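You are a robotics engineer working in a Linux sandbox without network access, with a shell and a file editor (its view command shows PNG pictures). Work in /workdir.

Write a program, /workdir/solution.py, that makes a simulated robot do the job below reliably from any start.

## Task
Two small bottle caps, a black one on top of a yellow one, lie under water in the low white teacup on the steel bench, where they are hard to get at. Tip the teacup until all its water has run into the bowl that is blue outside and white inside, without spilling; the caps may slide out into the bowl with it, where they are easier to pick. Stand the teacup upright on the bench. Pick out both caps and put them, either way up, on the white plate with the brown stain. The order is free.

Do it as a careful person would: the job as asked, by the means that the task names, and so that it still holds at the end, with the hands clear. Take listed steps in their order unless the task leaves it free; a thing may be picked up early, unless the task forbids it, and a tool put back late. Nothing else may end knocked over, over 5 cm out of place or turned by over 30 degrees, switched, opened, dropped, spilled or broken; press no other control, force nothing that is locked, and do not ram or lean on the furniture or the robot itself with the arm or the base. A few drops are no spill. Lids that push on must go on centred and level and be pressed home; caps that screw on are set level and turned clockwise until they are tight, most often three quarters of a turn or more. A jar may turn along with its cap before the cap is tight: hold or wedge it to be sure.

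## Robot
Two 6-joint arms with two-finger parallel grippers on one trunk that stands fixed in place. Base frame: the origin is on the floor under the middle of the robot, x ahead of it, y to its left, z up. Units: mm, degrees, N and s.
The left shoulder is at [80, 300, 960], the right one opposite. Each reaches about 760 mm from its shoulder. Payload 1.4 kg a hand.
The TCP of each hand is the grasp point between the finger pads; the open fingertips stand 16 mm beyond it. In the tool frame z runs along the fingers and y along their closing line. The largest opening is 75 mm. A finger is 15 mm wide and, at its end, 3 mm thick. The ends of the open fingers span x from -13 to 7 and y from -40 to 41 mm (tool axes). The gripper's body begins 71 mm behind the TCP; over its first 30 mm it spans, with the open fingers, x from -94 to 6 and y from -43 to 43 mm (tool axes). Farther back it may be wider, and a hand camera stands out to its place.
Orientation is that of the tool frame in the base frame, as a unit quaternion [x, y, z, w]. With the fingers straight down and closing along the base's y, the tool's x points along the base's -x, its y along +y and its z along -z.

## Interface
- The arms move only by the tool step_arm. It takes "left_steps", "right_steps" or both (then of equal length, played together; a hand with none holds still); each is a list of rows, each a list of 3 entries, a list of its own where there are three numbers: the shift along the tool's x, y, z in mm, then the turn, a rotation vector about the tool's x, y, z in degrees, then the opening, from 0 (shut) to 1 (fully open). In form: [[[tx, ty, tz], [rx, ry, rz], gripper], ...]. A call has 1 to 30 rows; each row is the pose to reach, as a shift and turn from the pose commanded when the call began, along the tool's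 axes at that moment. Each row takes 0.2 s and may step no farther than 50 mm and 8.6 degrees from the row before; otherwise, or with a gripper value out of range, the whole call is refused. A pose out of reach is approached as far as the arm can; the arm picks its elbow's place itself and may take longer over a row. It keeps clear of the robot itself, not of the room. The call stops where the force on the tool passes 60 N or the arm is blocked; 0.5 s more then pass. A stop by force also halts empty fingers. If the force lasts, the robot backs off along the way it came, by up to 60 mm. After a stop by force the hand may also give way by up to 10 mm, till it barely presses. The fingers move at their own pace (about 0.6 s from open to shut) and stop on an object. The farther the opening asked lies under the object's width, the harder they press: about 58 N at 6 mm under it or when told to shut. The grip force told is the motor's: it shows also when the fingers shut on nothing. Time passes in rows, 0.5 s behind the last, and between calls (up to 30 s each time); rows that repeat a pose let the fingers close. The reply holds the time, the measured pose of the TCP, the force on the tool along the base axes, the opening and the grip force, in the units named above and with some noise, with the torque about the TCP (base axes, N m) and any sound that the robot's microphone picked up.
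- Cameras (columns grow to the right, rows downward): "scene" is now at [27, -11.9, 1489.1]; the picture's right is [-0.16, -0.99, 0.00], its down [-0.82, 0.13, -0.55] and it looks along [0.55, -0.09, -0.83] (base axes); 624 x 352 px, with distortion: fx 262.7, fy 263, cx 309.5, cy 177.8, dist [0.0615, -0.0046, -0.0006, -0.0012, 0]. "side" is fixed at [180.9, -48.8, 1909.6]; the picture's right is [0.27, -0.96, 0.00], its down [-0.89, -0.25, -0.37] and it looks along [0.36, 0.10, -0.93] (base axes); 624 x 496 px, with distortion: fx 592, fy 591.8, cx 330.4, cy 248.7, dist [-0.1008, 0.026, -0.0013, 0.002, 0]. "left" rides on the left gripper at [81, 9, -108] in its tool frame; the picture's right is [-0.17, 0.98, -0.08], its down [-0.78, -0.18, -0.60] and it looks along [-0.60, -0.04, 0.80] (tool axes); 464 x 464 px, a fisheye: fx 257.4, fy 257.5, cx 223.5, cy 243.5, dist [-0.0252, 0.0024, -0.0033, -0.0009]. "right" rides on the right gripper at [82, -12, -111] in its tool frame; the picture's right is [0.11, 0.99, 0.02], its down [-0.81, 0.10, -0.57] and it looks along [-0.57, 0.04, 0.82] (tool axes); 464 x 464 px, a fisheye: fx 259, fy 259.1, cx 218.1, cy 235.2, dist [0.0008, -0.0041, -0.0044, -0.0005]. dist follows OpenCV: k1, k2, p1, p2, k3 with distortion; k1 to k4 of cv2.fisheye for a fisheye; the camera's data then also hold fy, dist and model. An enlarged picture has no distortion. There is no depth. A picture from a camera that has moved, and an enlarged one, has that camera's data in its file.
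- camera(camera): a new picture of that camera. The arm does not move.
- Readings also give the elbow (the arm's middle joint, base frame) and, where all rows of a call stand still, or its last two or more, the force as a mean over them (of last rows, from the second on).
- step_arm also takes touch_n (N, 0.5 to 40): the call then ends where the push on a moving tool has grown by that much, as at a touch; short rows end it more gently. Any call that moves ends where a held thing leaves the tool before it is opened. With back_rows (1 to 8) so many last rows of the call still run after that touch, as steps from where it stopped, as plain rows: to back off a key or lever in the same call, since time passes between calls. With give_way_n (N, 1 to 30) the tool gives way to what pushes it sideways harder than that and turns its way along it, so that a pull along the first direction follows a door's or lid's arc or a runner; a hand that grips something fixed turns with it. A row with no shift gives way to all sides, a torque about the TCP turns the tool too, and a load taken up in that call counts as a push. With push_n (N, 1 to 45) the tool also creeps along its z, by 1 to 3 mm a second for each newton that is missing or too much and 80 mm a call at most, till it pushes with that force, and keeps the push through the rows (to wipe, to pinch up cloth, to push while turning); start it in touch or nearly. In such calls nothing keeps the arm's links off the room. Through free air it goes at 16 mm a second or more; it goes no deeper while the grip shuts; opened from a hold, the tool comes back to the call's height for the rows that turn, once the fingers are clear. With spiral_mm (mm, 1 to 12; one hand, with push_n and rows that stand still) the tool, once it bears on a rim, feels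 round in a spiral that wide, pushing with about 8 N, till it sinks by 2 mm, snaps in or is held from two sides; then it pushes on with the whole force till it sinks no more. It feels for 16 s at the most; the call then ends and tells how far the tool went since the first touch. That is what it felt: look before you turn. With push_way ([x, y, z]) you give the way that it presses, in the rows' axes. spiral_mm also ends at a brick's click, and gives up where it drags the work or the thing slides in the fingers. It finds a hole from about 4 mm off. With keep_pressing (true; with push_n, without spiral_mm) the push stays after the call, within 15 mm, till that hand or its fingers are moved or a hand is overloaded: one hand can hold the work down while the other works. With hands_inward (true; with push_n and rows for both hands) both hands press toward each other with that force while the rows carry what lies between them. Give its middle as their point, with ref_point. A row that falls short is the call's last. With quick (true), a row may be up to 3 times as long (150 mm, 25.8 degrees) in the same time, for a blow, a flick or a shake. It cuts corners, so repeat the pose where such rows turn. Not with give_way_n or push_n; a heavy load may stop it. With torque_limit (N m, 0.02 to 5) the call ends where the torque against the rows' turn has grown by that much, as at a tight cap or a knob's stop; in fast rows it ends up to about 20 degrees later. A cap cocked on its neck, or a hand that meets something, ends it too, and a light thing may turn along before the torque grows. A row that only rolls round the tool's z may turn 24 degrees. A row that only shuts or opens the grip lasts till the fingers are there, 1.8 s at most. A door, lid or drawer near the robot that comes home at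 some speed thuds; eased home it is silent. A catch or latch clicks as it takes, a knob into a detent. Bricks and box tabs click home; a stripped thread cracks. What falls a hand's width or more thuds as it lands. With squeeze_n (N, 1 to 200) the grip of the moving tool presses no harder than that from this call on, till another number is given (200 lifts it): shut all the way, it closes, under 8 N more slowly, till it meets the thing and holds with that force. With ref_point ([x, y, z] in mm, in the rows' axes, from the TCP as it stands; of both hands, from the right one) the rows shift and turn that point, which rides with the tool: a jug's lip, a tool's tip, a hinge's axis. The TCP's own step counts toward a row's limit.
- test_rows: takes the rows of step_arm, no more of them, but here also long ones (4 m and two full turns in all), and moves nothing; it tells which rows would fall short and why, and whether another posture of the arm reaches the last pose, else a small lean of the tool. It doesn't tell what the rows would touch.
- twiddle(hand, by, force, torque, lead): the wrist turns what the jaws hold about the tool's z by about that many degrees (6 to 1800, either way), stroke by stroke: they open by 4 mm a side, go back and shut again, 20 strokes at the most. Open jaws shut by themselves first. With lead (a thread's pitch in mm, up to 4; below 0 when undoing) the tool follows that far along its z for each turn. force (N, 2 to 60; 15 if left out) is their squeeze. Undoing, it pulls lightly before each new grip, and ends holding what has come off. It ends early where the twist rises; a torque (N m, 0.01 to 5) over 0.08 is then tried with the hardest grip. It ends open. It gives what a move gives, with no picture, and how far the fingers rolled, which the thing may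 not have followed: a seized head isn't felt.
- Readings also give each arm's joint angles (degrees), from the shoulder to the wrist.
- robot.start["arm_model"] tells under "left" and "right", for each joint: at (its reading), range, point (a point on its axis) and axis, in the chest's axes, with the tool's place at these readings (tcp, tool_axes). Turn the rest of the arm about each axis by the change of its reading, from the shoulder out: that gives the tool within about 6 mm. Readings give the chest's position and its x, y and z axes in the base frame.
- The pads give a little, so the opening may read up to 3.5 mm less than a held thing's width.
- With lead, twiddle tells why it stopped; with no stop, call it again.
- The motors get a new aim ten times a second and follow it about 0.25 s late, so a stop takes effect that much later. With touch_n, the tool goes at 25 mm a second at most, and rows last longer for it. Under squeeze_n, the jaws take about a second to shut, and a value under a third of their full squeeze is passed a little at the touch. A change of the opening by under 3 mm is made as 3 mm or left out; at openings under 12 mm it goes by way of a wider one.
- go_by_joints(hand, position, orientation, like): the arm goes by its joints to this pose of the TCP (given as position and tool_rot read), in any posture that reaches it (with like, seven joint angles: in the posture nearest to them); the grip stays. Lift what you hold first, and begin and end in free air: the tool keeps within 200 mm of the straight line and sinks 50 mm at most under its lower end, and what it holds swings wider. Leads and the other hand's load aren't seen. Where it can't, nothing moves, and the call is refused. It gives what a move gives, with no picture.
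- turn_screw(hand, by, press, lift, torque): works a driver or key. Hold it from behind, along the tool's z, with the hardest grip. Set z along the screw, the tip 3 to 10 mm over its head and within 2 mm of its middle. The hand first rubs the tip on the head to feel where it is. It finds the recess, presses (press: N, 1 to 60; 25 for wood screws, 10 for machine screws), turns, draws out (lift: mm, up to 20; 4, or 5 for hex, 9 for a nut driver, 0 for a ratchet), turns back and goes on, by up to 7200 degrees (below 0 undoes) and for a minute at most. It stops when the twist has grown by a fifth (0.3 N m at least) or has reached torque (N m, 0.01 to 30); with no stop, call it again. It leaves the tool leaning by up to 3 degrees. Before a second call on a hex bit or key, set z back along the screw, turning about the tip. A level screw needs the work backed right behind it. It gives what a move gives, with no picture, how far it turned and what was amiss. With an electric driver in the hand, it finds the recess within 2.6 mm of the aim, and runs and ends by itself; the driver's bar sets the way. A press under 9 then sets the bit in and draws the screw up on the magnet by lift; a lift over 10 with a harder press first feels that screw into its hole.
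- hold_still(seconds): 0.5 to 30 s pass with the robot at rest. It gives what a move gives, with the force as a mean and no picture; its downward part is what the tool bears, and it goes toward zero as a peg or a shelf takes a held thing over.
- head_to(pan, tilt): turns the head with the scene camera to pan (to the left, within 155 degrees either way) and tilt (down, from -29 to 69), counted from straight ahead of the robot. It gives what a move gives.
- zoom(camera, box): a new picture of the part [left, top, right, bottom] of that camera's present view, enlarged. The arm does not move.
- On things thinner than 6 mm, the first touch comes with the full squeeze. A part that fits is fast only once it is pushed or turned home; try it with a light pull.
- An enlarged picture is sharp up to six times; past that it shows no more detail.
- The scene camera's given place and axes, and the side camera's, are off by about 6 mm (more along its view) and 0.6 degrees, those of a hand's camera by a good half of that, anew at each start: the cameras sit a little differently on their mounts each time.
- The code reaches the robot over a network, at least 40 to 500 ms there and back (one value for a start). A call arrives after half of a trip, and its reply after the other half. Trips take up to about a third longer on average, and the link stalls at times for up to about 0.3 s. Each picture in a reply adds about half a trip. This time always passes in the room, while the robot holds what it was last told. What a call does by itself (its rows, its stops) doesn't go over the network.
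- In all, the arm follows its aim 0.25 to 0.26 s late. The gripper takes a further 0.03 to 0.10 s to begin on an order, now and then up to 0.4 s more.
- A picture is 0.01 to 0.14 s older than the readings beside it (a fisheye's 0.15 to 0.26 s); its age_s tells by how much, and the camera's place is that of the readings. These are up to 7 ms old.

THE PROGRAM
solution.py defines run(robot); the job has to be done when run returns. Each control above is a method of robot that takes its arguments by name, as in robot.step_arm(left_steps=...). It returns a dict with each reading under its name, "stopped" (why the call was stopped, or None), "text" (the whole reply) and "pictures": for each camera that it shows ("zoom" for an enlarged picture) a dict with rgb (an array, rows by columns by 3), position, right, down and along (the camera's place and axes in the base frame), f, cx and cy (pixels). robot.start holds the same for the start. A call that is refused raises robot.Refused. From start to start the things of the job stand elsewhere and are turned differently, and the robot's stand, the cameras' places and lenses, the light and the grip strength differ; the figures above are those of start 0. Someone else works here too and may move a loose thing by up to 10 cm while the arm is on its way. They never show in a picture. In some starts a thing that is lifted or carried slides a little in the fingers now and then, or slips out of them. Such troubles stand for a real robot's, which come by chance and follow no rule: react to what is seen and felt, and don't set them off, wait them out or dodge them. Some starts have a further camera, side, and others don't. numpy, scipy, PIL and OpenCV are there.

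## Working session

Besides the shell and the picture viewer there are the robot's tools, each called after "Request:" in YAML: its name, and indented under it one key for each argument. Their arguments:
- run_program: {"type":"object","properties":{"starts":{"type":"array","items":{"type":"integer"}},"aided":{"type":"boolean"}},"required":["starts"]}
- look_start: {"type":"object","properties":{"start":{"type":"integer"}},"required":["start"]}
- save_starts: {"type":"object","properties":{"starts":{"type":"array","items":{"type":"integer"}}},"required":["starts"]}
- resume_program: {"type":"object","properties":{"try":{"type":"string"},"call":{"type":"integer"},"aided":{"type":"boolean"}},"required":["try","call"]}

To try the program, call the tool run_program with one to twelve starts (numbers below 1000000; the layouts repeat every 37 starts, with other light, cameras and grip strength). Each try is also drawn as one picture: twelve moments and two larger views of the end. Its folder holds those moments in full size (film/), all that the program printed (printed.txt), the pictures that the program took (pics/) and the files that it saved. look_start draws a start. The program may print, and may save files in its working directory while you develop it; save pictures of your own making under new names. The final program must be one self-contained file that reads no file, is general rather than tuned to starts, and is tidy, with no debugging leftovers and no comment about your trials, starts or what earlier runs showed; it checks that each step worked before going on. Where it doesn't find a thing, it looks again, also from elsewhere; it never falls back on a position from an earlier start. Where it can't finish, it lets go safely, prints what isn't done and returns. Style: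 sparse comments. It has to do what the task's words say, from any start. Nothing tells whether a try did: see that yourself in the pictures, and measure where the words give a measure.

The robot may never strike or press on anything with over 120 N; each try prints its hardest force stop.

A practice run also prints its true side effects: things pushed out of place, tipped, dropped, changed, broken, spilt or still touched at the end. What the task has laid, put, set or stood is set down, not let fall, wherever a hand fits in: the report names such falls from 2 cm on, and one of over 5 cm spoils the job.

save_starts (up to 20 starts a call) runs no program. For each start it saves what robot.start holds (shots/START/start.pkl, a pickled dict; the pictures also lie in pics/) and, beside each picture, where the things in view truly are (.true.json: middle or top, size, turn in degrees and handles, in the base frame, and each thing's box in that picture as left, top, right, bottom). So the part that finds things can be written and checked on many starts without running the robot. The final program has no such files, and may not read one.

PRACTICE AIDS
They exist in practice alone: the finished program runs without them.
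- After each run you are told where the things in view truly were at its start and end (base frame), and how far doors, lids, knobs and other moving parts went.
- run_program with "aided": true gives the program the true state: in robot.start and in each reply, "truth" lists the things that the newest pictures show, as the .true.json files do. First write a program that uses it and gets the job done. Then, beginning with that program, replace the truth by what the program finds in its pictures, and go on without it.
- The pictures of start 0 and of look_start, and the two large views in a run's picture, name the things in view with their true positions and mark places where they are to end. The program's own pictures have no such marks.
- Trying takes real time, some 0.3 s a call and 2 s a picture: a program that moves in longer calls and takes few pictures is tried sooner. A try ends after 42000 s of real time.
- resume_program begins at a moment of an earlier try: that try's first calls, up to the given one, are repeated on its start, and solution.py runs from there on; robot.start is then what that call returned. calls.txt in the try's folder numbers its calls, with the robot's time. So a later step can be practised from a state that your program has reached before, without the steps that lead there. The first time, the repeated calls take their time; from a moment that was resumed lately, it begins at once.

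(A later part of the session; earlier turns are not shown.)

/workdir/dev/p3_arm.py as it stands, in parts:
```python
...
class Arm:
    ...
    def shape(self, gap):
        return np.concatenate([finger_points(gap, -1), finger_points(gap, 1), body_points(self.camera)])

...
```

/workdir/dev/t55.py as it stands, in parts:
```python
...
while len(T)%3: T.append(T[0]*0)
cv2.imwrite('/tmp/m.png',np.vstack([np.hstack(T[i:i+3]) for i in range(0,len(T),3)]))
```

Request:
run_program:
  starts: [889410,744020,205186,682784,564761,863978,58840,124023,159716,183525]

```text
start 889410: the program ran to its end; ended at 187 s after 92 calls; force stops 0; side effects: none; picture: runs/036_start889410/film.png
truly, at the start (base frame, mm): used teacup middle [540.0, -140.0, 888.0], turned -87.0 degrees; used bowl middle [656.0, -373.0, 891.0], turned -124.0 degrees; steel bench top top [730.0, 301.0, 857.0], turned -87.0 degrees; drink bottle cap middle [539.0, -129.0, 883.0], turned -87.0 degrees; used plate middle [474.0, 93.0, 867.0], turned 53.0 degrees; steel bench drawer middle [561.0, 293.0, 715.0], slid to 0.0 (shut 0.0, open 605.0); used paper cup middle [681.0, 308.0, 886.0], turned -33.0 degrees; used fork middle [452.0, 648.0, 868.0], turned -87.0 degrees; used teaspoon middle [522.0, 652.0, 864.0], turned -87.0 degrees; bread crumb middle [637.0, 607.0, 860.0], turned -31.0 degrees; bread crumb middle [617.0, 645.0, 860.0], turned 21.0 degrees; water bottle middle [717.0, 549.0, 964.0], turned -115.0 degrees; bread crumb middle [629.0, 679.0, 860.0], turned -52.0 degrees
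truly, at the end (base frame, mm): used teacup middle [538.0, -140.0, 888.0], turned -90.0 degrees; used bowl middle [659.0, -373.0, 891.0], turned -122.0 degrees; steel bench top top [730.0, 301.0, 857.0], turned -87.0 degrees; drink bottle cap middle [460.0, 117.0, 869.0], turned 175.0 degrees; used plate middle [474.0, 93.0, 867.0], turned 53.0 degrees; used fork middle [452.0, 648.0, 868.0], turned -87.0 degrees; used teaspoon middle [522.0, 652.0, 864.0], turned -87.0 degrees; bread crumb middle [617.0, 645.0, 860.0], turned 21.0 degrees
truly, parts that move: steel bench drawer slides from 0 (shut) to 605 (open) mm: 0 at the start, 0 to 0 on the way, 0 at the end; dryer start button slides from 0 (shut) to 4 (open) mm: -0 at the start, -0 to -0 on the way, -0 at the end

start 744020: the program ran to its end; ended at 263 s after 129 calls; force stops 0; side effects: none; picture: runs/036_start744020/film.png
truly, at the start (base frame, mm): used teacup middle [541.0, -185.0, 876.0], turned -92.0 degrees; used bowl middle [582.0, -409.0, 879.0], turned -83.0 degrees; steel bench top top [765.0, 240.0, 845.0], turned -92.0 degrees; drink bottle cap middle [541.0, -173.0, 871.0], turned -92.0 degrees; used plate middle [495.0, 152.0, 855.0], turned 145.0 degrees; steel bench drawer middle [596.0, 246.0, 704.0], slid to 0.0 (shut 0.0, open 605.0); used fork middle [515.0, 608.0, 856.0], turned -92.0 degrees; used paper cup middle [704.0, 230.0, 875.0], turned -113.0 degrees; used teaspoon middle [635.0, 584.0, 853.0], turned -121.0 degrees
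truly, at the end (base frame, mm): used teacup middle [547.0, -187.0, 876.0], turned -84.0 degrees; used bowl middle [582.0, -410.0, 879.0], turned -83.0 degrees; steel bench top top [765.0, 240.0, 845.0], turned -92.0 degrees; drink bottle cap middle [451.0, 147.0, 858.0], turned -158.0 degrees; used plate middle [495.0, 152.0, 855.0], turned 145.0 degrees; used fork middle [515.0, 608.0, 856.0], turned -92.0 degrees; dish brush middle [471.0, 810.0, 865.0], turned -92.0 degrees; used teaspoon middle [635.0, 584.0, 853.0], turned -121.0 degrees
truly, parts that move: steel bench drawer slides from 0 (shut) to 605 (open) mm: 0 at the start, 0 to 0 on the way, 0 at the end

start 205186: the program ran to its end; ended at 216 s after 110 calls; force stops 0; side effects: none; picture: runs/036_start205186/film.png
truly, at the start (base frame, mm): used teacup middle [481.0, -138.0, 881.0], turned -97.0 degrees; used bowl middle [387.0, -301.0, 884.0], turned -86.0 degrees; steel bench top top [741.0, 267.0, 850.0], turned -97.0 degrees; drink bottle cap middle [483.0, -126.0, 876.0], turned -97.0 degrees; used plate middle [535.0, 69.0, 860.0], turned -97.0 degrees; used paper cup middle [655.0, 372.0, 879.0], turned -93.0 degrees; steel bench drawer middle [572.0, 287.0, 709.0], slid to 0.0 (shut 0.0, open 605.0); used fork middle [523.0, 655.0, 861.0], turned -97.0 degrees
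truly, at the end (base frame, mm): used teacup middle [492.0, -135.0, 881.0], turned -91.0 degrees; used bowl middle [386.0, -302.0, 884.0], turned -85.0 degrees; steel bench top top [741.0, 267.0, 850.0], turned -97.0 degrees; drink bottle cap middle [535.0, 40.0, 862.0], turned 57.0 degrees; used plate middle [535.0, 69.0, 860.0], turned -97.0 degrees; used fork middle [523.0, 655.0, 861.0], turned -97.0 degrees; used teaspoon middle [617.0, 621.0, 857.0], turned -117.0 degrees; dish brush middle [497.0, 859.0, 870.0], turned -97.0 degrees
truly, parts that move: steel bench drawer slides from 0 (shut) to 605 (open) mm: 0 at the start, 0 to 0 on the way, 0 at the end

start 682784: the program ran to its end; ended at 198 s after 91 calls; force stops 0; side effects: none; picture: runs/036_start682784/film.png
truly, at the start (base frame, mm): used teacup middle [563.0, -90.0, 883.0], turned -84.0 degrees; used bowl middle [593.0, -285.0, 886.0], turned -48.0 degrees; steel bench top top [726.0, 362.0, 852.0], turned -84.0 degrees; drink bottle cap middle [562.0, -78.0, 878.0], turned -84.0 degrees; used plate middle [554.0, 189.0, 862.0], turned 104.0 degrees; steel bench drawer middle [558.0, 344.0, 711.0], slid to 0.0 (shut 0.0, open 605.0); used paper cup middle [655.0, 443.0, 882.0], turned -65.0 degrees; used fork middle [427.0, 692.0, 863.0], turned -84.0 degrees; bread crumb middle [623.0, 625.0, 855.0], turned 105.0 degrees
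truly, at the end (base frame, mm): used teacup middle [573.0, -90.0, 883.0], turned -73.0 degrees; used bowl middle [590.0, -286.0, 886.0], turned -48.0 degrees; steel bench top top [726.0, 362.0, 852.0], turned -84.0 degrees; drink bottle cap middle [527.0, 206.0, 864.0], turned -126.0 degrees; used plate middle [554.0, 189.0, 862.0], turned 104.0 degrees; used fork middle [427.0, 692.0, 863.0], turned -84.0 degrees; used teaspoon middle [501.0, 766.0, 859.0], turned -121.0 degrees; dish brush middle [356.0, 885.0, 872.0], turned -84.0 degrees; bread crumb middle [623.0, 625.0, 855.0], turned 105.0 degrees
truly, parts that move: steel bench drawer slides from 0 (shut) to 605 (open) mm: 0 at the start, 0 to 0 on the way, 0 at the end

start 564761: the program ran to its end; ended at 217 s after 92 calls; force stops 0; side effects: none; picture: runs/036_start564761/film.png
truly, at the start (base frame, mm): used teacup middle [495.0, -200.0, 877.0], turned -89.0 degrees; used bowl middle [505.0, -373.0, 880.0], turned 114.0 degrees; steel bench top top [699.0, 235.0, 846.0], turned -89.0 degrees; drink bottle cap middle [495.0, -188.0, 872.0], turned -89.0 degrees; used plate middle [605.0, 115.0, 856.0], turned -107.0 degrees; steel bench drawer middle [529.0, 232.0, 705.0], slid to 0.0 (shut 0.0, open 605.0); used paper cup middle [643.0, 347.0, 876.0], turned -29.0 degrees; used fork middle [432.0, 591.0, 857.0], turned -89.0 degrees; used teaspoon middle [502.0, 592.0, 853.0], turned -89.0 degrees; bread crumb middle [606.0, 554.0, 850.0], turned 35.0 degrees; bread crumb middle [610.0, 616.0, 849.0], turned -54.0 degrees; bread crumb middle [663.0, 599.0, 850.0], turned 69.0 degrees; bread crumb middle [623.0, 644.0, 850.0], turned 38.0 degrees; pump bottle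 of dish soap middle [784.0, 457.0, 915.0], turned -89.0 degrees; pump bottle of dish soap pump middle [784.0, 466.0, 1005.0], slid to -0.0 (shut 0.0, open 13.0); bread crumb middle [661.0, 649.0, 850.0], turned 80.0 degrees
truly, at the end (base frame, mm): used teacup middle [499.0, -206.0, 877.0], turned -84.0 degrees; used bowl middle [511.0, -372.0, 880.0], turned 113.0 degrees; steel bench top top [699.0, 235.0, 846.0], turned -89.0 degrees; drink bottle cap middle [594.0, 73.0, 858.0], turned 88.0 degrees; used plate middle [606.0, 115.0, 856.0], turned -107.0 degrees; lid middle [563.0, 116.0, 859.0], turned -163.0 degrees; used fork middle [432.0, 591.0, 857.0], turned -89.0 degrees; dish brush middle [378.0, 790.0, 866.0], turned -89.0 degrees; used teaspoon middle [502.0, 592.0, 853.0], turned -89.0 degrees; sponge middle [498.0, 792.0, 863.0]; bread crumb middle [606.0, 554.0, 850.0], turned 35.0 degrees; bread crumb middle [610.0, 616.0, 849.0], turned -54.0 degrees
truly, parts that move: steel bench drawer slides from 0 (shut) to 605 (open) mm: 0 at the start, 0 to 0 on the way, 0 at the end; pump bottle of dish soap pump slides from 0 (shut) to 13 (open) mm: -0 at the start, -0 to -0 on the way, -0 at the end

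start 863978: the program ran to its end; ended at 201 s after 92 calls; force stops 0; side effects: none; picture: runs/036_start863978/film.png
truly, at the start (base frame, mm): used teacup middle [545.0, -112.0, 884.0], turned -85.0 degrees; used bowl middle [621.0, -345.0, 887.0], turned -172.0 degrees; steel bench top top [715.0, 338.0, 853.0], turned -85.0 degrees; drink bottle cap middle [544.0, -100.0, 879.0], turned -85.0 degrees; used plate middle [574.0, 171.0, 863.0], turned -54.0 degrees; used paper cup middle [597.0, 368.0, 883.0], turned -79.0 degrees; steel bench drawer middle [546.0, 322.0, 712.0], slid to 0.0 (shut 0.0, open 605.0); used fork middle [421.0, 672.0, 864.0], turned -85.0 degrees; bread crumb middle [563.0, 635.0, 857.0], turned 11.0 degrees; used teaspoon middle [497.0, 733.0, 861.0], turned -93.0 degrees; bread crumb middle [636.0, 660.0, 856.0], turned 34.0 degrees
truly, at the end (base frame, mm): used teacup middle [542.0, -113.0, 884.0], turned -93.0 degrees; used bowl middle [621.0, -345.0, 887.0], turned -172.0 degrees; steel bench top top [715.0, 338.0, 853.0], turned -85.0 degrees; drink bottle cap middle [587.0, 146.0, 866.0], turned 90.0 degrees; used plate middle [570.0, 176.0, 863.0], turned -56.0 degrees; lid middle [535.0, 179.0, 866.0], turned -173.0 degrees; used fork middle [421.0, 672.0, 864.0], turned -85.0 degrees; used teaspoon middle [497.0, 733.0, 861.0], turned -93.0 degrees; dish brush middle [353.0, 867.0, 873.0], turned -85.0 degrees; bread crumb middle [563.0, 635.0, 857.0], turned 11.0 degrees; used paper cup middle [597.0, 368.0, 883.0], turned -79.0 degrees; bread crumb middle [596.0, 711.0, 856.0], turned -49.0 degrees
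truly, parts that move: steel bench drawer slides from 0 (shut) to 605 (open) mm: 0 at the start, 0 to 0 on the way, 0 at the end; dryer start button slides from 0 (shut) to 4 (open) mm: -0 at the start, -0 to -0 on the way, -0 at the end

start 58840: the program ran to its end; ended at 196 s after 92 calls; force stops 0; side effects: none; picture: runs/036_start58840/film.png
truly, at the start (base frame, mm): used teacup middle [481.0, -123.0, 876.0], turned -95.0 degrees; used bowl middle [416.0, -293.0, 879.0], turned 58.0 degrees; steel bench top top [725.0, 291.0, 845.0], turned -95.0 degrees; drink bottle cap middle [482.0, -111.0, 871.0], turned -95.0 degrees; used plate middle [526.0, 96.0, 855.0], turned -156.0 degrees; steel bench drawer middle [557.0, 305.0, 704.0], slid to 0.0 (shut 0.0, open 605.0); used paper cup middle [662.0, 361.0, 874.0], turned -89.0 degrees; used fork middle [494.0, 671.0, 856.0], turned -95.0 degrees; dish rack middle [854.0, -291.0, 909.0], turned -95.0 degrees; used teaspoon middle [620.0, 655.0, 852.0], turned -104.0 degrees
truly, at the end (base frame, mm): used teacup middle [480.0, -123.0, 876.0], turned -101.0 degrees; used bowl middle [416.0, -293.0, 879.0], turned 58.0 degrees; steel bench top top [725.0, 291.0, 845.0], turned -95.0 degrees; drink bottle cap middle [504.0, 117.0, 857.0], turned -105.0 degrees; used plate middle [526.0, 98.0, 855.0], turned -156.0 degrees; lid middle [516.0, 59.0, 858.0], turned -15.0 degrees; used fork middle [494.0, 671.0, 856.0], turned -95.0 degrees; dish brush middle [460.0, 874.0, 865.0], turned -95.0 degrees; used teaspoon middle [620.0, 655.0, 852.0], turned -104.0 degrees
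truly, parts that move: steel bench drawer slides from 0 (shut) to 605 (open) mm: 0 at the start, 0 to 0 on the way, 0 at the end

start 124023: the program ran to its end; ended at 216 s after 98 calls; force stops 0; side effects: none; picture: runs/036_start124023/film.png
truly, at the start (base frame, mm): used teacup middle [491.0, -114.0, 874.0], turned -92.0 degrees; used bowl middle [593.0, -356.0, 877.0], turned -74.0 degrees; steel bench top top [715.0, 312.0, 843.0], turned -92.0 degrees; drink bottle cap middle [492.0, -102.0, 869.0], turned -92.0 degrees; used plate middle [435.0, 99.0, 853.0], turned 172.0 degrees; steel bench drawer middle [545.0, 316.0, 701.0], slid to 0.0 (shut 0.0, open 605.0); used paper cup middle [636.0, 388.0, 872.0], turned -144.0 degrees; used fork middle [464.0, 679.0, 854.0], turned -92.0 degrees; used teaspoon middle [534.0, 677.0, 850.0], turned -92.0 degrees; bread crumb middle [614.0, 649.0, 846.0], turned 99.0 degrees
truly, at the end (base frame, mm): used teacup middle [493.0, -112.0, 874.0], turned -93.0 degrees; used bowl middle [598.0, -359.0, 877.0], turned -72.0 degrees; steel bench top top [715.0, 312.0, 843.0], turned -92.0 degrees; drink bottle cap middle [426.0, 150.0, 855.0], turned -66.0 degrees; used plate middle [435.0, 99.0, 853.0], turned 172.0 degrees; lid middle [432.0, 92.0, 855.0], turned 124.0 degrees; used fork middle [464.0, 679.0, 854.0], turned -92.0 degrees; used teaspoon middle [534.0, 677.0, 850.0], turned -92.0 degrees; dish brush middle [420.0, 880.0, 862.0], turned -92.0 degrees; bread crumb middle [614.0, 649.0, 846.0], turned 99.0 degrees
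truly, parts that move: steel bench drawer slides from 0 (shut) to 605 (open) mm: 0 at the start, 0 to 0 on the way, 0 at the end; dryer start button slides from 0 (shut) to 4 (open) mm: -0 at the start, -0 to -0 on the way, -0 at the end

start 159716: the program ran to its end; ended at 206 s after 92 calls; force stops 0; side effects: none; picture: runs/036_start159716/film.png
truly, at the start (base frame, mm): used teacup middle [541.0, -185.0, 876.0], turned -92.0 degrees; used bowl middle [582.0, -409.0, 879.0], turned -83.0 degrees; steel bench top top [765.0, 240.0, 845.0], turned -92.0 degrees; drink bottle cap middle [541.0, -173.0, 871.0], turned -92.0 degrees; used plate middle [495.0, 152.0, 855.0], turned 145.0 degrees; steel bench drawer middle [596.0, 246.0, 704.0], slid to 0.0 (shut 0.0, open 605.0); used fork middle [515.0, 608.0, 856.0], turned -92.0 degrees; used paper cup middle [704.0, 230.0, 875.0], turned -113.0 degrees; used teaspoon middle [635.0, 584.0, 853.0], turned -121.0 degrees
truly, at the end (base frame, mm): used teacup middle [538.0, -188.0, 876.0], turned -92.0 degrees; used bowl middle [583.0, -412.0, 879.0], turned -82.0 degrees; steel bench top top [765.0, 240.0, 845.0], turned -92.0 degrees; drink bottle cap middle [491.0, 109.0, 858.0], turned -169.0 degrees; used plate middle [494.0, 154.0, 855.0], turned 144.0 degrees; used fork middle [515.0, 608.0, 856.0], turned -92.0 degrees; dish brush middle [471.0, 810.0, 865.0], turned -92.0 degrees; used teaspoon middle [635.0, 584.0, 853.0], turned -121.0 degrees
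truly, parts that move: steel bench drawer slides from 0 (shut) to 605 (open) mm: 0 at the start, 0 to 0 on the way, 0 at the end

start 183525: the program ran to its end; ended at 199 s after 93 calls; force stops 0; side effects: none; picture: runs/036_start183525/film.png
truly, at the start (base frame, mm): used teacup middle [467.0, -50.0, 877.0], turned -94.0 degrees; used bowl middle [382.0, -286.0, 880.0], turned -63.0 degrees; steel bench top top [708.0, 366.0, 846.0], turned -94.0 degrees; drink bottle cap middle [468.0, -38.0, 872.0], turned -94.0 degrees; used plate middle [489.0, 180.0, 856.0], turned 73.0 degrees; steel bench drawer middle [538.0, 378.0, 705.0], slid to 0.0 (shut 0.0, open 605.0); used paper cup middle [635.0, 483.0, 875.0], turned -108.0 degrees; dish rack middle [842.0, -214.0, 912.0], turned -94.0 degrees; used fork middle [472.0, 744.0, 857.0], turned -94.0 degrees
truly, at the end (base frame, mm): used teacup middle [467.0, -49.0, 877.0], turned -93.0 degrees; used bowl middle [381.0, -289.0, 880.0], turned -64.0 degrees; steel bench top top [708.0, 366.0, 846.0], turned -94.0 degrees; drink bottle cap middle [483.0, 134.0, 858.0], turned 134.0 degrees; used plate middle [489.0, 180.0, 856.0], turned 73.0 degrees; lid middle [460.0, 188.0, 859.0], turned -173.0 degrees; used fork middle [472.0, 744.0, 857.0], turned -94.0 degrees; used paper cup middle [635.0, 483.0, 875.0], turned -108.0 degrees
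truly, parts that move: steel bench drawer slides from 0 (shut) to 605 (open) mm: 0 at the start, 0 to 0 on the way, 0 at the end
```

```bash
cd /workdir; for d in runs/034_*; do echo "$d: $(head -c 300 $d/printed.txt | tr '\n' '|')"; done; echo; wc -c runs/03[56]_*/printed.txt | tail -1; cat > dev/ends.py <<'E'
import glob,cv2,numpy as np,sys
T=[]
for d in sorted(sum([glob.glob(a) for a in sys.argv[1:]],[])):
    z=sorted(glob.glob(d+'/pics/*_zoom.png'))[-3:]
    row=[]
    for f in z:
        im=cv2.imread(f); h,w=im.shape[:2]; row.append(cv2.resize(im[:,(w-h)//2:(w+h)//2],(170,170),interpolation=cv2.INTER_AREA))
    im=np.hstack(row); cv2.putText(im,d.split('start')[1],(3,14),0,.5,(0,255,255)); T.append(cv2.copyMakeBorder(im,2,2,4,4,0))
while len(T)%3: T.append(T[0]*0)
cv2.imwrite('/tmp/m.png',np.vstack([np.hstack(T[i:i+3]) for i in range(0,len(T),3)]))
E
python3 dev/ends.py 'runs/03[56]_*'
```

```text
runs/034_start16440: 
runs/034_start165421: 
runs/034_start19138: 
runs/034_start202437: 
runs/034_start225053: 
runs/034_start282336: 
runs/034_start406410: 
runs/034_start546321: 
runs/034_start567324: 
runs/034_start726348: 
runs/034_start876591: 
runs/034_start989996: 

0 total
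```

View /tmp/m.png

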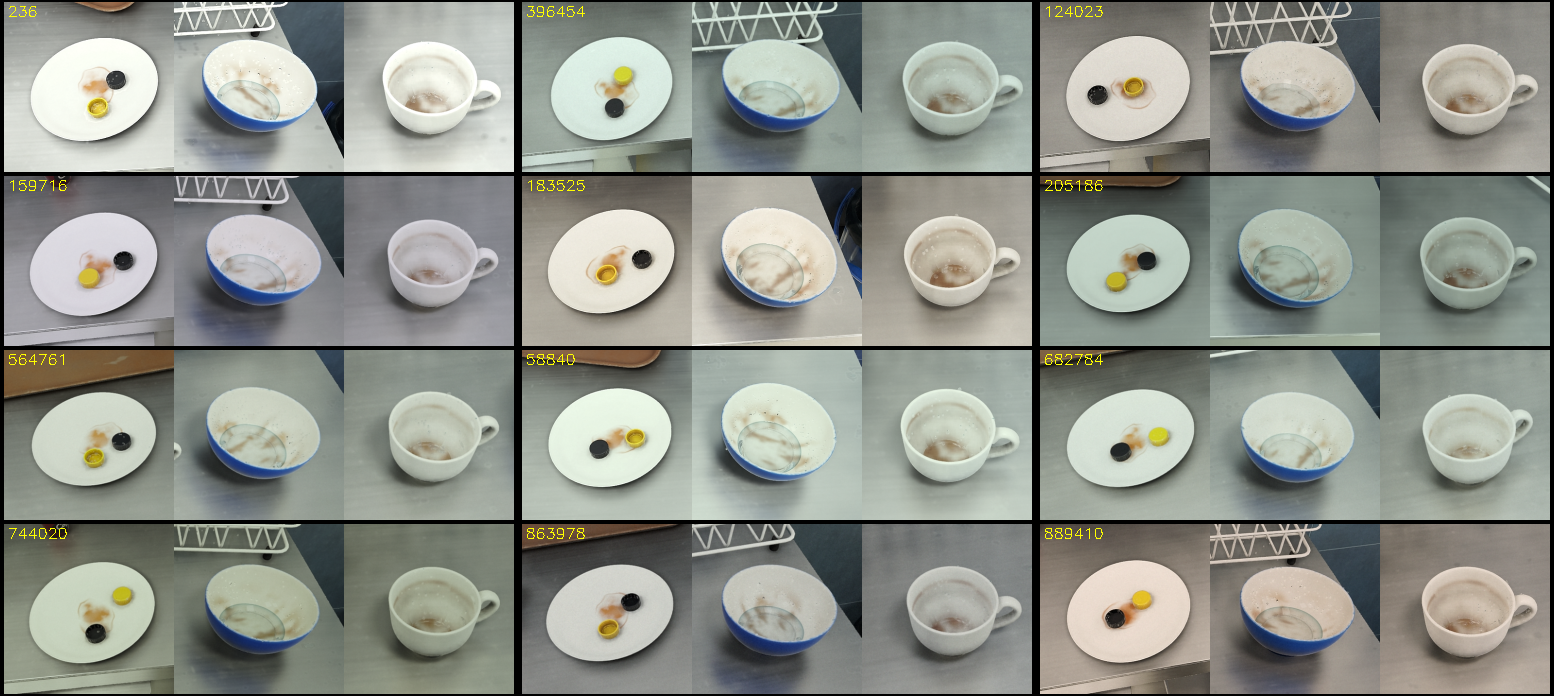

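```bash
cd /workdir && for s in 744020 205186 124023 58840; do echo -n "$s: "; awk '{c=substr($4,1,1); printf "%s", (c=="h"?" H":c)}' runs/036_start$s/calls.txt; echo; done; python3 - <<'E'
import glob,cv2,numpy as np
R=[]
for s in (744020,205186,124023):
    fs=sorted(glob.glob('/workdir/runs/036_start%d/pics/*_right.png'%s))[1:]
    T=[]
    for f in fs:
        im=cv2.resize(cv2.imread(f)[::-1,::-1][100:,50:414],(220,220),interpolation=cv2.INTER_AREA); cv2.putText(im,'%d %s'%(s,f[-13:-10]),(3,14),0,.45,(0,255,255)); T.append(im)
    while len(T)%7: T.append(T[0]*0)
    R+=[np.hstack(T[i:i+7]) for i in range(0,len(T),7)]
cv2.imwrite('/tmp/m.png',np.vstack(R))
E
```

```text
744020: ss Hczzzzscsczssssscsssssssc Hczzssssss Hczzzzsczscsssssscscssssssssssss Hczzzzsczscssssssscssssssss Hczzzzsscssssscssssssssssss Hczzzz
205186: ss Hczzzzscsczssssssssss Hczzzzsczssssscsssssssc Hczzssssss Hczzzzsczscssssscsssssss Hczzzzsczscssssscsssssss Hczzzz
124023: ss Hczzzzscsczssssscsssssssc Hczzssssss Hczzzzsczscsssssscssssssssssss Hczzzzsczscssssscssssssss Hczzzz
58840: ss Hczzzzscsczssssscsssssssc Hczzssssss Hczzzzsczscssssscsssssss Hczzzzsczscsssssscsssssss Hczzzz
```

View /tmp/m.png

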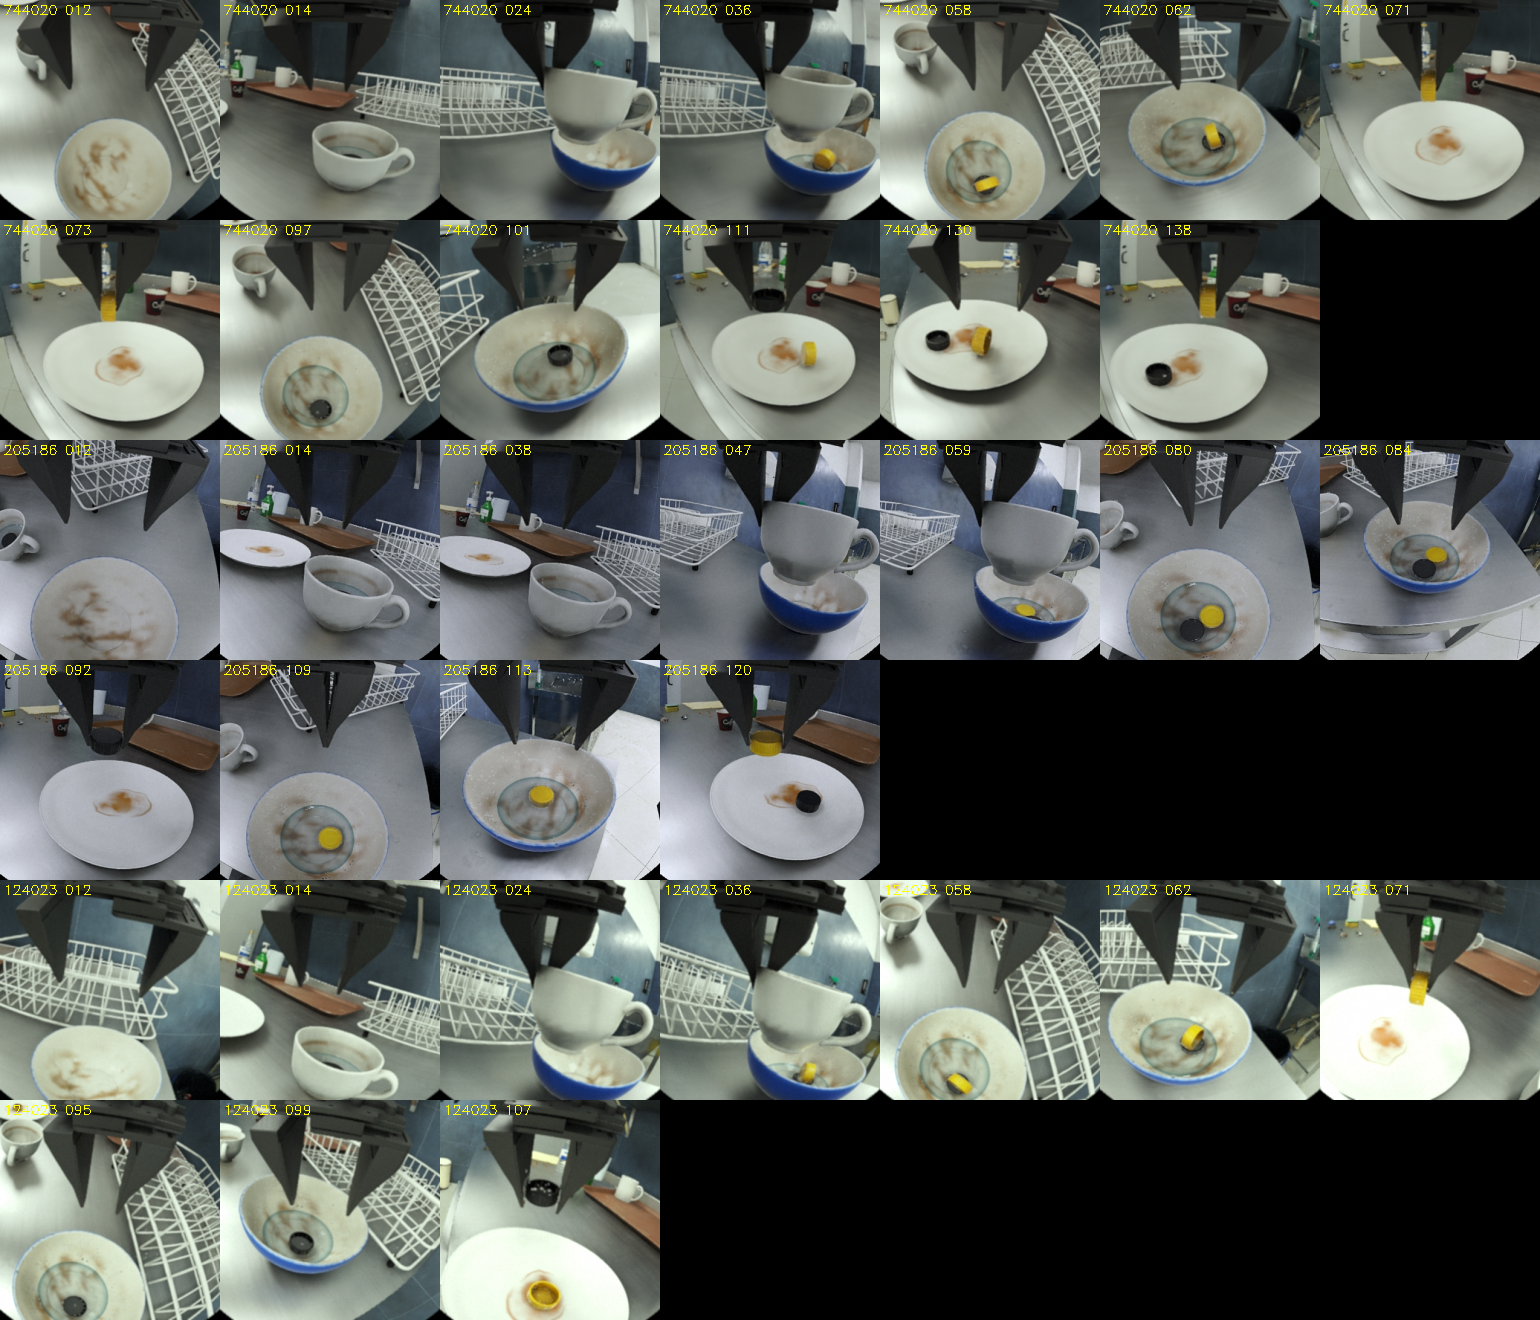

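Request:
run_program:
  starts: [16440,546321,567324,406410,225053,282336,202437,19138,989996,165421,876591,726348]

```text
start 16440: the program ran to its end; ended at 196 s after 94 calls; force stops 0; side effects: none; picture: runs/037_start16440/film.png
truly, at the start (base frame, mm): used teacup middle [480.0, -97.0, 888.0], turned -88.0 degrees; used bowl middle [400.0, -275.0, 891.0], turned 25.0 degrees; steel bench top top [678.0, 341.0, 857.0], turned -88.0 degrees; drink bottle cap middle [479.0, -85.0, 883.0], turned -88.0 degrees; used plate middle [432.0, 236.0, 867.0], turned -1.0 degrees; steel bench drawer middle [509.0, 336.0, 716.0], slid to 0.0 (shut 0.0, open 605.0); used paper cup middle [572.0, 416.0, 887.0], turned -30.0 degrees; dish rack middle [848.0, -248.0, 919.0], turned -89.0 degrees; used fork middle [407.0, 693.0, 868.0], turned -88.0 degrees; used teaspoon middle [497.0, 710.0, 864.0], turned -70.0 degrees; return tray middle [830.0, 260.0, 868.0], turned -112.0 degrees; bread crumb middle [557.0, 714.0, 861.0], turned 94.0 degrees; bread crumb middle [595.0, 699.0, 861.0], turned -22.0 degrees
truly, at the end (base frame, mm): used teacup middle [488.0, -91.0, 888.0], turned -88.0 degrees; used bowl middle [402.0, -276.0, 891.0], turned 26.0 degrees; steel bench top top [678.0, 341.0, 857.0], turned -88.0 degrees; drink bottle cap middle [391.0, 227.0, 870.0], turned 108.0 degrees; used plate middle [432.0, 236.0, 867.0], turned -1.0 degrees; used fork middle [407.0, 693.0, 868.0], turned -88.0 degrees; used teaspoon middle [497.0, 710.0, 864.0], turned -70.0 degrees; used paper cup middle [572.0, 416.0, 887.0], turned -30.0 degrees; bread crumb middle [557.0, 714.0, 861.0], turned 94.0 degrees; bread crumb middle [595.0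, 699.0, 861.0], turned -22.0 degrees; bread crumb middle [584.0, 721.0, 860.0], turned -53.0 degrees
truly, parts that move: steel bench drawer slides from 0 (shut) to 605 (open) mm: 0 at the start, 0 to 0 on the way, 0 at the end

start 546321: the program ran to its end; ended at 221 s after 92 calls; force stops 0; side effects: none; picture: runs/037_start546321/film.png
truly, at the start (base frame, mm): used teacup middle [552.0, -104.0, 879.0], turned -86.0 degrees; used bowl middle [572.0, -345.0, 882.0], turned 19.0 degrees; steel bench top top [734.0, 342.0, 848.0], turned -86.0 degrees; drink bottle cap middle [551.0, -92.0, 874.0], turned -86.0 degrees; used plate middle [512.0, 150.0, 858.0], turned 12.0 degrees; steel bench drawer middle [564.0, 330.0, 706.0], slid to 0.0 (shut 0.0, open 605.0); used paper cup middle [690.0, 433.0, 877.0], turned -30.0 degrees; used fork middle [449.0, 683.0, 859.0], turned -86.0 degrees; used teaspoon middle [577.0, 676.0, 855.0], turned -113.0 degrees; bread crumb middle [616.0, 661.0, 850.0], turned -9.0 degrees
truly, at the end (base frame, mm): used teacup middle [549.0, -105.0, 879.0], turned -94.0 degrees; used bowl middle [570.0, -337.0, 882.0], turned 19.0 degrees; steel bench top top [734.0, 342.0, 848.0], turned -86.0 degrees; drink bottle cap middle [477.0, 161.0, 860.0], turned -93.0 degrees; used plate middle [513.0, 152.0, 858.0], turned 12.0 degrees; lid middle [508.0, 111.0, 860.0], turned 154.0 degrees; used fork middle [449.0, 683.0, 859.0], turned -86.0 degrees; used teaspoon middle [577.0, 676.0, 855.0], turned -113.0 degrees; dish brush middle [385.0, 879.0, 867.0], turned -86.0 degrees
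truly, parts that move: steel bench drawer slides from 0 (shut) to 605 (open) mm: 0 at the start, 0 to 0 on the way, 0 at the end

start 567324: the program ran to its end; ended at 228 s after 110 calls; force stops 0; side effects: none; picture: runs/037_start567324/film.png
truly, at the start (base frame, mm): used teacup middle [560.0, -111.0, 876.0], turned -84.0 degrees; used bowl middle [568.0, -384.0, 879.0], turned 28.0 degrees; steel bench top top [722.0, 341.0, 845.0], turned -84.0 degrees; drink bottle cap middle [558.0, -99.0, 871.0], turned -84.0 degrees; used plate middle [610.0, 191.0, 855.0], turned -9.0 degrees; steel bench drawer middle [554.0, 323.0, 704.0], slid to 0.0 (shut 0.0, open 605.0); used paper cup middle [624.0, 425.0, 874.0], turned -89.0 degrees; used fork middle [424.0, 670.0, 856.0], turned -84.0 degrees; used teaspoon middle [518.0, 690.0, 852.0], turned -107.0 degrees; bread crumb middle [569.0, 688.0, 849.0], turned -48.0 degrees
truly, at the end (base frame, mm): used teacup middle [569.0, -111.0, 876.0], turned -80.0 degrees; used bowl middle [571.0, -386.0, 879.0], turned 30.0 degrees; steel bench top top [722.0, 341.0, 845.0], turned -84.0 degrees; drink bottle cap middle [558.0, 180.0, 857.0], turned 140.0 degrees; used plate middle [607.0, 193.0, 855.0], turned -12.0 degrees; lid middle [596.0, 156.0, 858.0], turned -105.0 degrees; used fork middle [424.0, 670.0, 856.0], turned -84.0 degrees; used teaspoon middle [518.0, 690.0, 852.0], turned -107.0 degrees; dish brush middle [352.0, 864.0, 865.0], turned -84.0 degrees; bread crumb middle [569.0, 688.0, 849.0], turned -48.0 degrees; used paper cup middle [624.0, 425.0, 874.0], turned -89.0 degrees
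truly, parts that move: steel bench drawer slides from 0 (shut) to 605 (open) mm: 0 at the start, 0 to 0 on the way, 0 at the end

start 406410: the program ran to its end; ended at 190 s after 94 calls; force stops 0; side effects: none; picture: runs/037_start406410/film.png
truly, at the start (base frame, mm): used teacup middle [470.0, -63.0, 886.0], turned -95.0 degrees; used bowl middle [491.0, -280.0, 889.0], turned 41.0 degrees; steel bench top top [721.0, 347.0, 855.0], turned -95.0 degrees; drink bottle cap middle [471.0, -52.0, 881.0], turned -95.0 degrees; used plate middle [439.0, 149.0, 865.0], turned -146.0 degrees; steel bench drawer middle [552.0, 363.0, 713.0], slid to 0.0 (shut 0.0, open 605.0); used paper cup middle [632.0, 392.0, 884.0], turned -40.0 degrees; used fork middle [495.0, 730.0, 866.0], turned -95.0 degrees
truly, at the end (base frame, mm): used teacup middle [479.0, -59.0, 886.0], turned -86.0 degrees; used bowl middle [490.0, -280.0, 889.0], turned 41.0 degrees; steel bench top top [721.0, 347.0, 855.0], turned -95.0 degrees; drink bottle cap middle [438.0, 115.0, 867.0], turned -85.0 degrees; used plate middle [440.0, 155.0, 865.0], turned -148.0 degrees; used fork middle [495.0, 730.0, 866.0], turned -95.0 degrees; used paper cup middle [632.0, 392.0, 884.0], turned -40.0 degrees
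truly, parts that move: steel bench drawer slides from 0 (shut) to 605 (open) mm: 0 at the start, 0 to 0 on the way, 0 at the end

start 225053: the program ran to its end; ended at 185 s after 92 calls; force stops 0; side effects: none; picture: runs/037_start225053/film.png
truly, at the start (base frame, mm): used teacup middle [498.0, -133.0, 881.0], turned -95.0 degrees; used bowl middle [576.0, -378.0, 884.0], turned -80.0 degrees; steel bench top top [745.0, 279.0, 850.0], turned -95.0 degrees; drink bottle cap middle [499.0, -121.0, 876.0], turned -95.0 degrees; used plate middle [538.0, 162.0, 860.0], turned -106.0 degrees; steel bench drawer middle [576.0, 294.0, 708.0], slid to 0.0 (shut 0.0, open 605.0); used paper cup middle [670.0, 398.0, 879.0], turned -149.0 degrees; used fork middle [516.0, 660.0, 861.0], turned -95.0 degrees; used teaspoon middle [587.0, 710.0, 857.0], turned -86.0 degrees
truly, at the end (base frame, mm): used teacup middle [492.0, -132.0, 881.0], turned -105.0 degrees; used bowl middle [577.0, -378.0, 884.0], turned -80.0 degrees; steel bench top top [745.0, 279.0, 850.0], turned -95.0 degrees; drink bottle cap middle [511.0, 177.0, 862.0], turned -141.0 degrees; used plate middle [538.0, 163.0, 860.0], turned -106.0 degrees; used fork middle [516.0, 660.0, 861.0], turned -95.0 degrees; used teaspoon middle [587.0, 710.0, 857.0], turned -86.0 degrees; dish brush middle [484.0, 864.0, 869.0], turned -95.0 degrees
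truly, parts that move: steel bench drawer slides from 0 (shut) to 605 (open) mm: 0 at the start, 0 to 0 on the way, 0 at the end; dryer start button slides from 0 (shut) to 4 (open) mm: -0 at the start, -0 to -0 on the way, -0 at the end

start 282336: the program ran to its end; ended at 300 s after 132 calls; force stops 0; side effects: none; picture: runs/037_start282336/film.png
truly, at the start (base frame, mm): used teacup middle [532.0, -127.0, 885.0], turned -85.0 degrees; used bowl middle [539.0, -376.0, 888.0], turned -126.0 degrees; steel bench top top [704.0, 322.0, 854.0], turned -85.0 degrees; drink bottle cap middle [531.0, -115.0, 880.0], turned -85.0 degrees; used plate middle [460.0, 70.0, 864.0], turned -10.0 degrees; steel bench drawer middle [535.0, 307.0, 713.0], slid to 0.0 (shut 0.0, open 605.0); used paper cup middle [606.0, 395.0, 884.0], turned -90.0 degrees; used fork middle [412.0, 658.0, 865.0], turned -85.0 degrees; bread crumb middle [653.0, 619.0, 857.0], turned -8.0 degrees; used teaspoon middle [512.0, 714.0, 862.0], turned -68.0 degrees; bread crumb middle [600.0, 675.0, 858.0], turned -19.0 degrees; bread crumb middle [588.0, 696.0, 857.0], turned -50.0 degrees
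truly, at the end (base frame, mm): used teacup middle [550.0, -118.0, 885.0], turned -74.0 degrees; used bowl middle [544.0, -373.0, 888.0], turned -124.0 degrees; steel bench top top [704.0, 322.0, 854.0], turned -85.0 degrees; drink bottle cap middle [433.0, 83.0, 867.0], turned -109.0 degrees; used plate middle [460.0, 70.0, 864.0], turned -10.0 degrees; used fork middle [412.0, 658.0, 865.0], turned -85.0 degrees; dish brush middle [345.0, 853.0, 874.0], turned -85.0 degrees; used teaspoon middle [512.0, 714.0, 862.0], turned -68.0 degrees; used paper cup middle [606.0, 395.0, 884.0], turned -90.0 degrees; bread crumb middle [588.0, 696.0, 857.0], turned -50.0 degrees; bread crumb middle [600.0, 675.0, 858.0], turned -19.0 degrees
truly, parts that move: steel bench drawer slides from 0 (shut) to 605 (open) mm: 0 at the start, 0 to 0 on the way, 0 at the end

start 202437: the program ran to its end; ended at 202 s after 91 calls; force stops 0; side effects: none; picture: runs/037_start202437/film.png
truly, at the start (base frame, mm): used teacup middle [481.0, -123.0, 876.0], turned -95.0 degrees; used bowl middle [415.0, -294.0, 879.0], turned 56.0 degrees; steel bench top top [725.0, 291.0, 845.0], turned -95.0 degrees; drink bottle cap middle [482.0, -111.0, 871.0], turned -95.0 degrees; used plate middle [526.0, 96.0, 855.0], turned -156.0 degrees; steel bench drawer middle [557.0, 305.0, 704.0], slid to 0.0 (shut 0.0, open 605.0); used paper cup middle [662.0, 361.0, 874.0], turned -89.0 degrees; used fork middle [494.0, 671.0, 856.0], turned -95.0 degrees; dish rack middle [854.0, -291.0, 909.0], turned -95.0 degrees; used teaspoon middle [620.0, 655.0, 852.0], turned -104.0 degrees
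truly, at the end (base frame, mm): used teacup middle [480.0, -123.0, 876.0], turned -101.0 degrees; used bowl middle [416.0, -294.0, 879.0], turned 56.0 degrees; steel bench top top [725.0, 291.0, 845.0], turned -95.0 degrees; drink bottle cap middle [517.0, 58.0, 857.0], turned -164.0 degrees; used plate middle [528.0, 97.0, 855.0], turned -156.0 degrees; used fork middle [494.0, 671.0, 856.0], turned -95.0 degrees; used teaspoon middle [620.0, 655.0, 852.0], turned -104.0 degrees
truly, parts that move: steel bench drawer slides from 0 (shut) to 605 (open) mm: 0 at the start, 0 to 0 on the way, 0 at the end

start 19138: the program ran to its end; ended at 215 s after 94 calls; force stops 0; side effects: none; picture: runs/037_start19138/film.png
truly, at the start (base frame, mm): used teacup middle [537.0, -177.0, 883.0], turned -89.0 degrees; used bowl middle [640.0, -346.0, 886.0], turned 160.0 degrees; steel bench top top [741.0, 259.0, 852.0], turned -89.0 degrees; drink bottle cap middle [537.0, -165.0, 878.0], turned -89.0 degrees; used plate middle [567.0, 128.0, 862.0], turned 16.0 degrees; steel bench drawer middle [572.0, 256.0, 710.0], slid to 0.0 (shut 0.0, open 605.0); used paper cup middle [691.0, 245.0, 881.0], turned -124.0 degrees; used fork middle [475.0, 615.0, 863.0], turned -89.0 degrees; used teaspoon middle [545.0, 616.0, 859.0], turned -89.0 degrees; bread crumb middle [613.0, 663.0, 855.0], turned -41.0 degrees; bread crumb middle [653.0, 640.0, 854.0], turned -54.0 degrees; bread crumb middle [706.0, 622.0, 855.0], turned 69.0 degrees
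truly, at the end (base frame, mm): used teacup middle [536.0, -180.0, 883.0], turned -88.0 degrees; used bowl middle [640.0, -345.0, 886.0], turned 160.0 degrees; steel bench top top [741.0, 259.0, 852.0], turned -89.0 degrees; drink bottle cap middle [535.0, 131.0, 864.0], turned -158.0 degrees; used plate middle [569.0, 129.0, 862.0], turned 16.0 degrees; lid middle [585.0, 109.0, 864.0], turned 88.0 degrees; used fork middle [475.0, 615.0, 863.0], turned -89.0 degrees; used teaspoon middle [545.0, 616.0, 859.0], turned -89.0 degrees; dish brush middle [422.0, 814.0, 871.0], turned -89.0 degrees; bread crumb middle [613.0, 663.0, 855.0], turned -41.0 degrees
truly, parts that move: steel bench drawer slides from 0 (shut) to 605 (open) mm: 0 at the start, 0 to 0 on the way, 0 at the end; dryer start button slides from 0 (shut) to 4 (open) mm: -0 at the start, -0 to -0 on the way, -0 at the end

start 989996: the program ran to its end; ended at 263 s after 130 calls; force stops 0; side effects: bottle/cap was dropped, not set down; picture: runs/037_start989996/film.png
truly, at the start (base frame, mm): used teacup middle [541.0, -185.0, 876.0], turned -92.0 degrees; used bowl middle [582.0, -409.0, 879.0], turned -83.0 degrees; steel bench top top [765.0, 240.0, 845.0], turned -92.0 degrees; drink bottle cap middle [541.0, -173.0, 872.0], turned -92.0 degrees; used plate middle [495.0, 152.0, 855.0], turned 145.0 degrees; steel bench drawer middle [596.0, 246.0, 704.0], slid to 0.0 (shut 0.0, open 605.0); used fork middle [515.0, 608.0, 856.0], turned -92.0 degrees; used paper cup middle [704.0, 230.0, 875.0], turned -113.0 degrees; used teaspoon middle [635.0, 584.0, 853.0], turned -121.0 degrees
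truly, at the end (base frame, mm): used teacup middle [544.0, -185.0, 876.0], turned -91.0 degrees; used bowl middle [582.0, -411.0, 879.0], turned -83.0 degrees; steel bench top top [765.0, 240.0, 845.0], turned -92.0 degrees; drink bottle cap middle [493.0, 109.0, 858.0], turned -149.0 degrees; used plate middle [495.0, 152.0, 855.0], turned 145.0 degrees; lid middle [567.0, -224.0, 861.0], turned 114.0 degrees; used fork middle [515.0, 608.0, 856.0], turned -92.0 degrees; dish brush middle [471.0, 810.0, 865.0], turned -92.0 degrees; used teaspoon middle [635.0, 584.0, 853.0], turned -121.0 degrees
truly, parts that move: steel bench drawer slides from 0 (shut) to 605 (open) mm: 0 at the start, 0 to 0 on the way, 0 at the end; pump bottle of dish soap pump slides from 0 (shut) to 13 (open) mm: -0 at the start, -0 to -0 on the way, -0 at the end
Not finished (a cap is not to be seen): the yellow cap is not on the plate.

start 165421: the program ran to its end; ended at 212 s after 95 calls; force stops 0; side effects: none; picture: runs/037_start165421/film.png
truly, at the start (base frame, mm): used teacup middle [489.0, -106.0, 883.0], turned -83.0 degrees; used bowl middle [552.0, -358.0, 886.0], turned -64.0 degrees; steel bench top top [649.0, 348.0, 852.0], turned -83.0 degrees; drink bottle cap middle [488.0, -94.0, 878.0], turned -83.0 degrees; used plate middle [524.0, 167.0, 862.0], turned -160.0 degrees; used paper cup middle [533.0, 412.0, 882.0], turned -94.0 degrees; steel bench drawer middle [481.0, 328.0, 711.0], slid to 0.0 (shut 0.0, open 605.0); used fork middle [348.0, 675.0, 863.0], turned -83.0 degrees; water bottle middle [605.0, 603.0, 959.0], turned 151.0 degrees; used teaspoon middle [453.0, 695.0, 859.0], turned -120.0 degrees; return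 tray middle [809.0, 292.0, 863.0], turned -61.0 degrees; pump bottle of dish soap middle [712.0, 577.0, 921.0], turned -83.0 degrees; bread crumb middle [535.0, 697.0, 856.0], turned -17.0 degrees; used mug middle [810.0, 447.0, 904.0], turned -41.0 degrees; bread crumb middle [522.0, 718.0, 855.0], turned -48.0 degrees; pump bottle of dish soap pump middle [711.0, 587.0, 1011.0], slid to -0.0 (shut 0.0, open 13.0)
truly, at the end (base frame, mm): used teacup middle [488.0, -109.0, 883.0], turned -89.0 degrees; used bowl middle [552.0, -358.0, 886.0], turned -64.0 degrees; steel bench top top [649.0, 348.0, 852.0], turned -83.0 degrees; drink bottle cap middle [484.0, 181.0, 864.0], turned -151.0 degrees; used plate middle [526.0, 169.0, 862.0], turned -160.0 degrees; lid middle [534.0, 143.0, 865.0], turned 134.0 degrees; used fork middle [348.0, 675.0, 863.0], turned -83.0 degrees; used teaspoon middle [453.0, 695.0, 859.0], turned -120.0 degrees; used paper cup middle [533.0, 412.0, 882.0], turned -94.0 degrees; water bottle middle [605.0, 603.0, 959.0], turned 151.0 degrees; bread crumb middle [535.0, 697.0, 856.0], turned -17.0 degrees; bread crumb middle [522.0, 718.0, 855.0], turned -48.0 degrees; bread crumb middle [538.0, 723.0, 855.0], turned 39.0 degrees; bread crumb middle [533.0, 747.0, 856.0], turned 44.0 degrees; bread crumb middle [577.0, 706.0, 856.0], turned 74.0 degrees; bread crumb middle [576.0, 726.0, 855.0], turned -3.0 degrees
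truly, parts that move: steel bench drawer slides from 0 (shut) to 605 (open) mm: 0 at the start, 0 to 0 on the way, 0 at the end; pump bottle of dish soap pump slides from 0 (shut) to 13 (open) mm: -0 at the start, -0 to -0 on the way, -0 at the end

start 876591: the program ran to its end; ended at 226 s after 95 calls; force stops 0; side effects: none; picture: runs/037_start876591/film.png
truly, at the start (base frame, mm): used teacup middle [541.0, -185.0, 876.0], turned -92.0 degrees; used bowl middle [582.0, -409.0, 879.0], turned -83.0 degrees; steel bench top top [765.0, 240.0, 845.0], turned -92.0 degrees; drink bottle cap middle [541.0, -173.0, 872.0], turned -92.0 degrees; used plate middle [495.0, 152.0, 855.0], turned 145.0 degrees; steel bench drawer middle [596.0, 246.0, 704.0], slid to 0.0 (shut 0.0, open 605.0); used fork middle [515.0, 608.0, 856.0], turned -92.0 degrees; used paper cup middle [704.0, 230.0, 875.0], turned -113.0 degrees; used teaspoon middle [635.0, 584.0, 853.0], turned -121.0 degrees
truly, at the end (base frame, mm): used teacup middle [536.0, -185.0, 876.0], turned -100.0 degrees; used bowl middle [586.0, -410.0, 879.0], turned -83.0 degrees; steel bench top top [765.0, 240.0, 845.0], turned -92.0 degrees; drink bottle cap middle [491.0, 112.0, 858.0], turned -174.0 degrees; used plate middle [495.0, 151.0, 855.0], turned 145.0 degrees; lid middle [468.0, 163.0, 858.0], turned -60.0 degrees; used fork middle [515.0, 608.0, 856.0], turned -92.0 degrees; dish brush middle [471.0, 810.0, 865.0], turned -92.0 degrees; used teaspoon middle [635.0, 584.0, 853.0], turned -121.0 degrees
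truly, parts that move: steel bench drawer slides from 0 (shut) to 605 (open) mm: 0 at the start, 0 to 0 on the way, 0 at the end

start 726348: the program ran to its end; ended at 212 s after 94 calls; force stops 0; side effects: none; picture: runs/037_start726348/film.png
truly, at the start (base frame, mm): used teacup middle [561.0, -95.0, 879.0], turned -89.0 degrees; used bowl middle [584.0, -340.0, 882.0], turned 82.0 degrees; steel bench top top [765.0, 340.0, 848.0], turned -89.0 degrees; drink bottle cap middle [561.0, -84.0, 874.0], turned -89.0 degrees; used plate middle [590.0, 155.0, 858.0], turned -146.0 degrees; steel bench drawer middle [596.0, 337.0, 706.0], slid to 0.0 (shut 0.0, open 605.0); used paper cup middle [702.0, 447.0, 877.0], turned -55.0 degrees; used fork middle [499.0, 696.0, 859.0], turned -89.0 degrees; used teaspoon middle [546.0, 737.0, 855.0], turned -81.0 degrees
truly, at the end (base frame, mm): used teacup middle [565.0, -94.0, 879.0], turned -84.0 degrees; used bowl middle [585.0, -342.0, 882.0], turned 82.0 degrees; steel bench top top [765.0, 340.0, 848.0], turned -89.0 degrees; drink bottle cap middle [551.0, 171.0, 860.0], turned -120.0 degrees; used plate middle [591.0, 155.0, 858.0], turned -146.0 degrees; lid middle [588.0, 118.0, 860.0], turned -104.0 degrees; used fork middle [499.0, 696.0, 859.0], turned -89.0 degrees; used teaspoon middle [546.0, 737.0, 855.0], turned -81.0 degrees; dish brush middle [446.0, 895.0, 867.0], turned -89.0 degrees
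truly, parts that move: steel bench drawer slides from 0 (shut) to 605 (open) mm: 0 at the start, 0 to 0 on the way, 0 at the end
```

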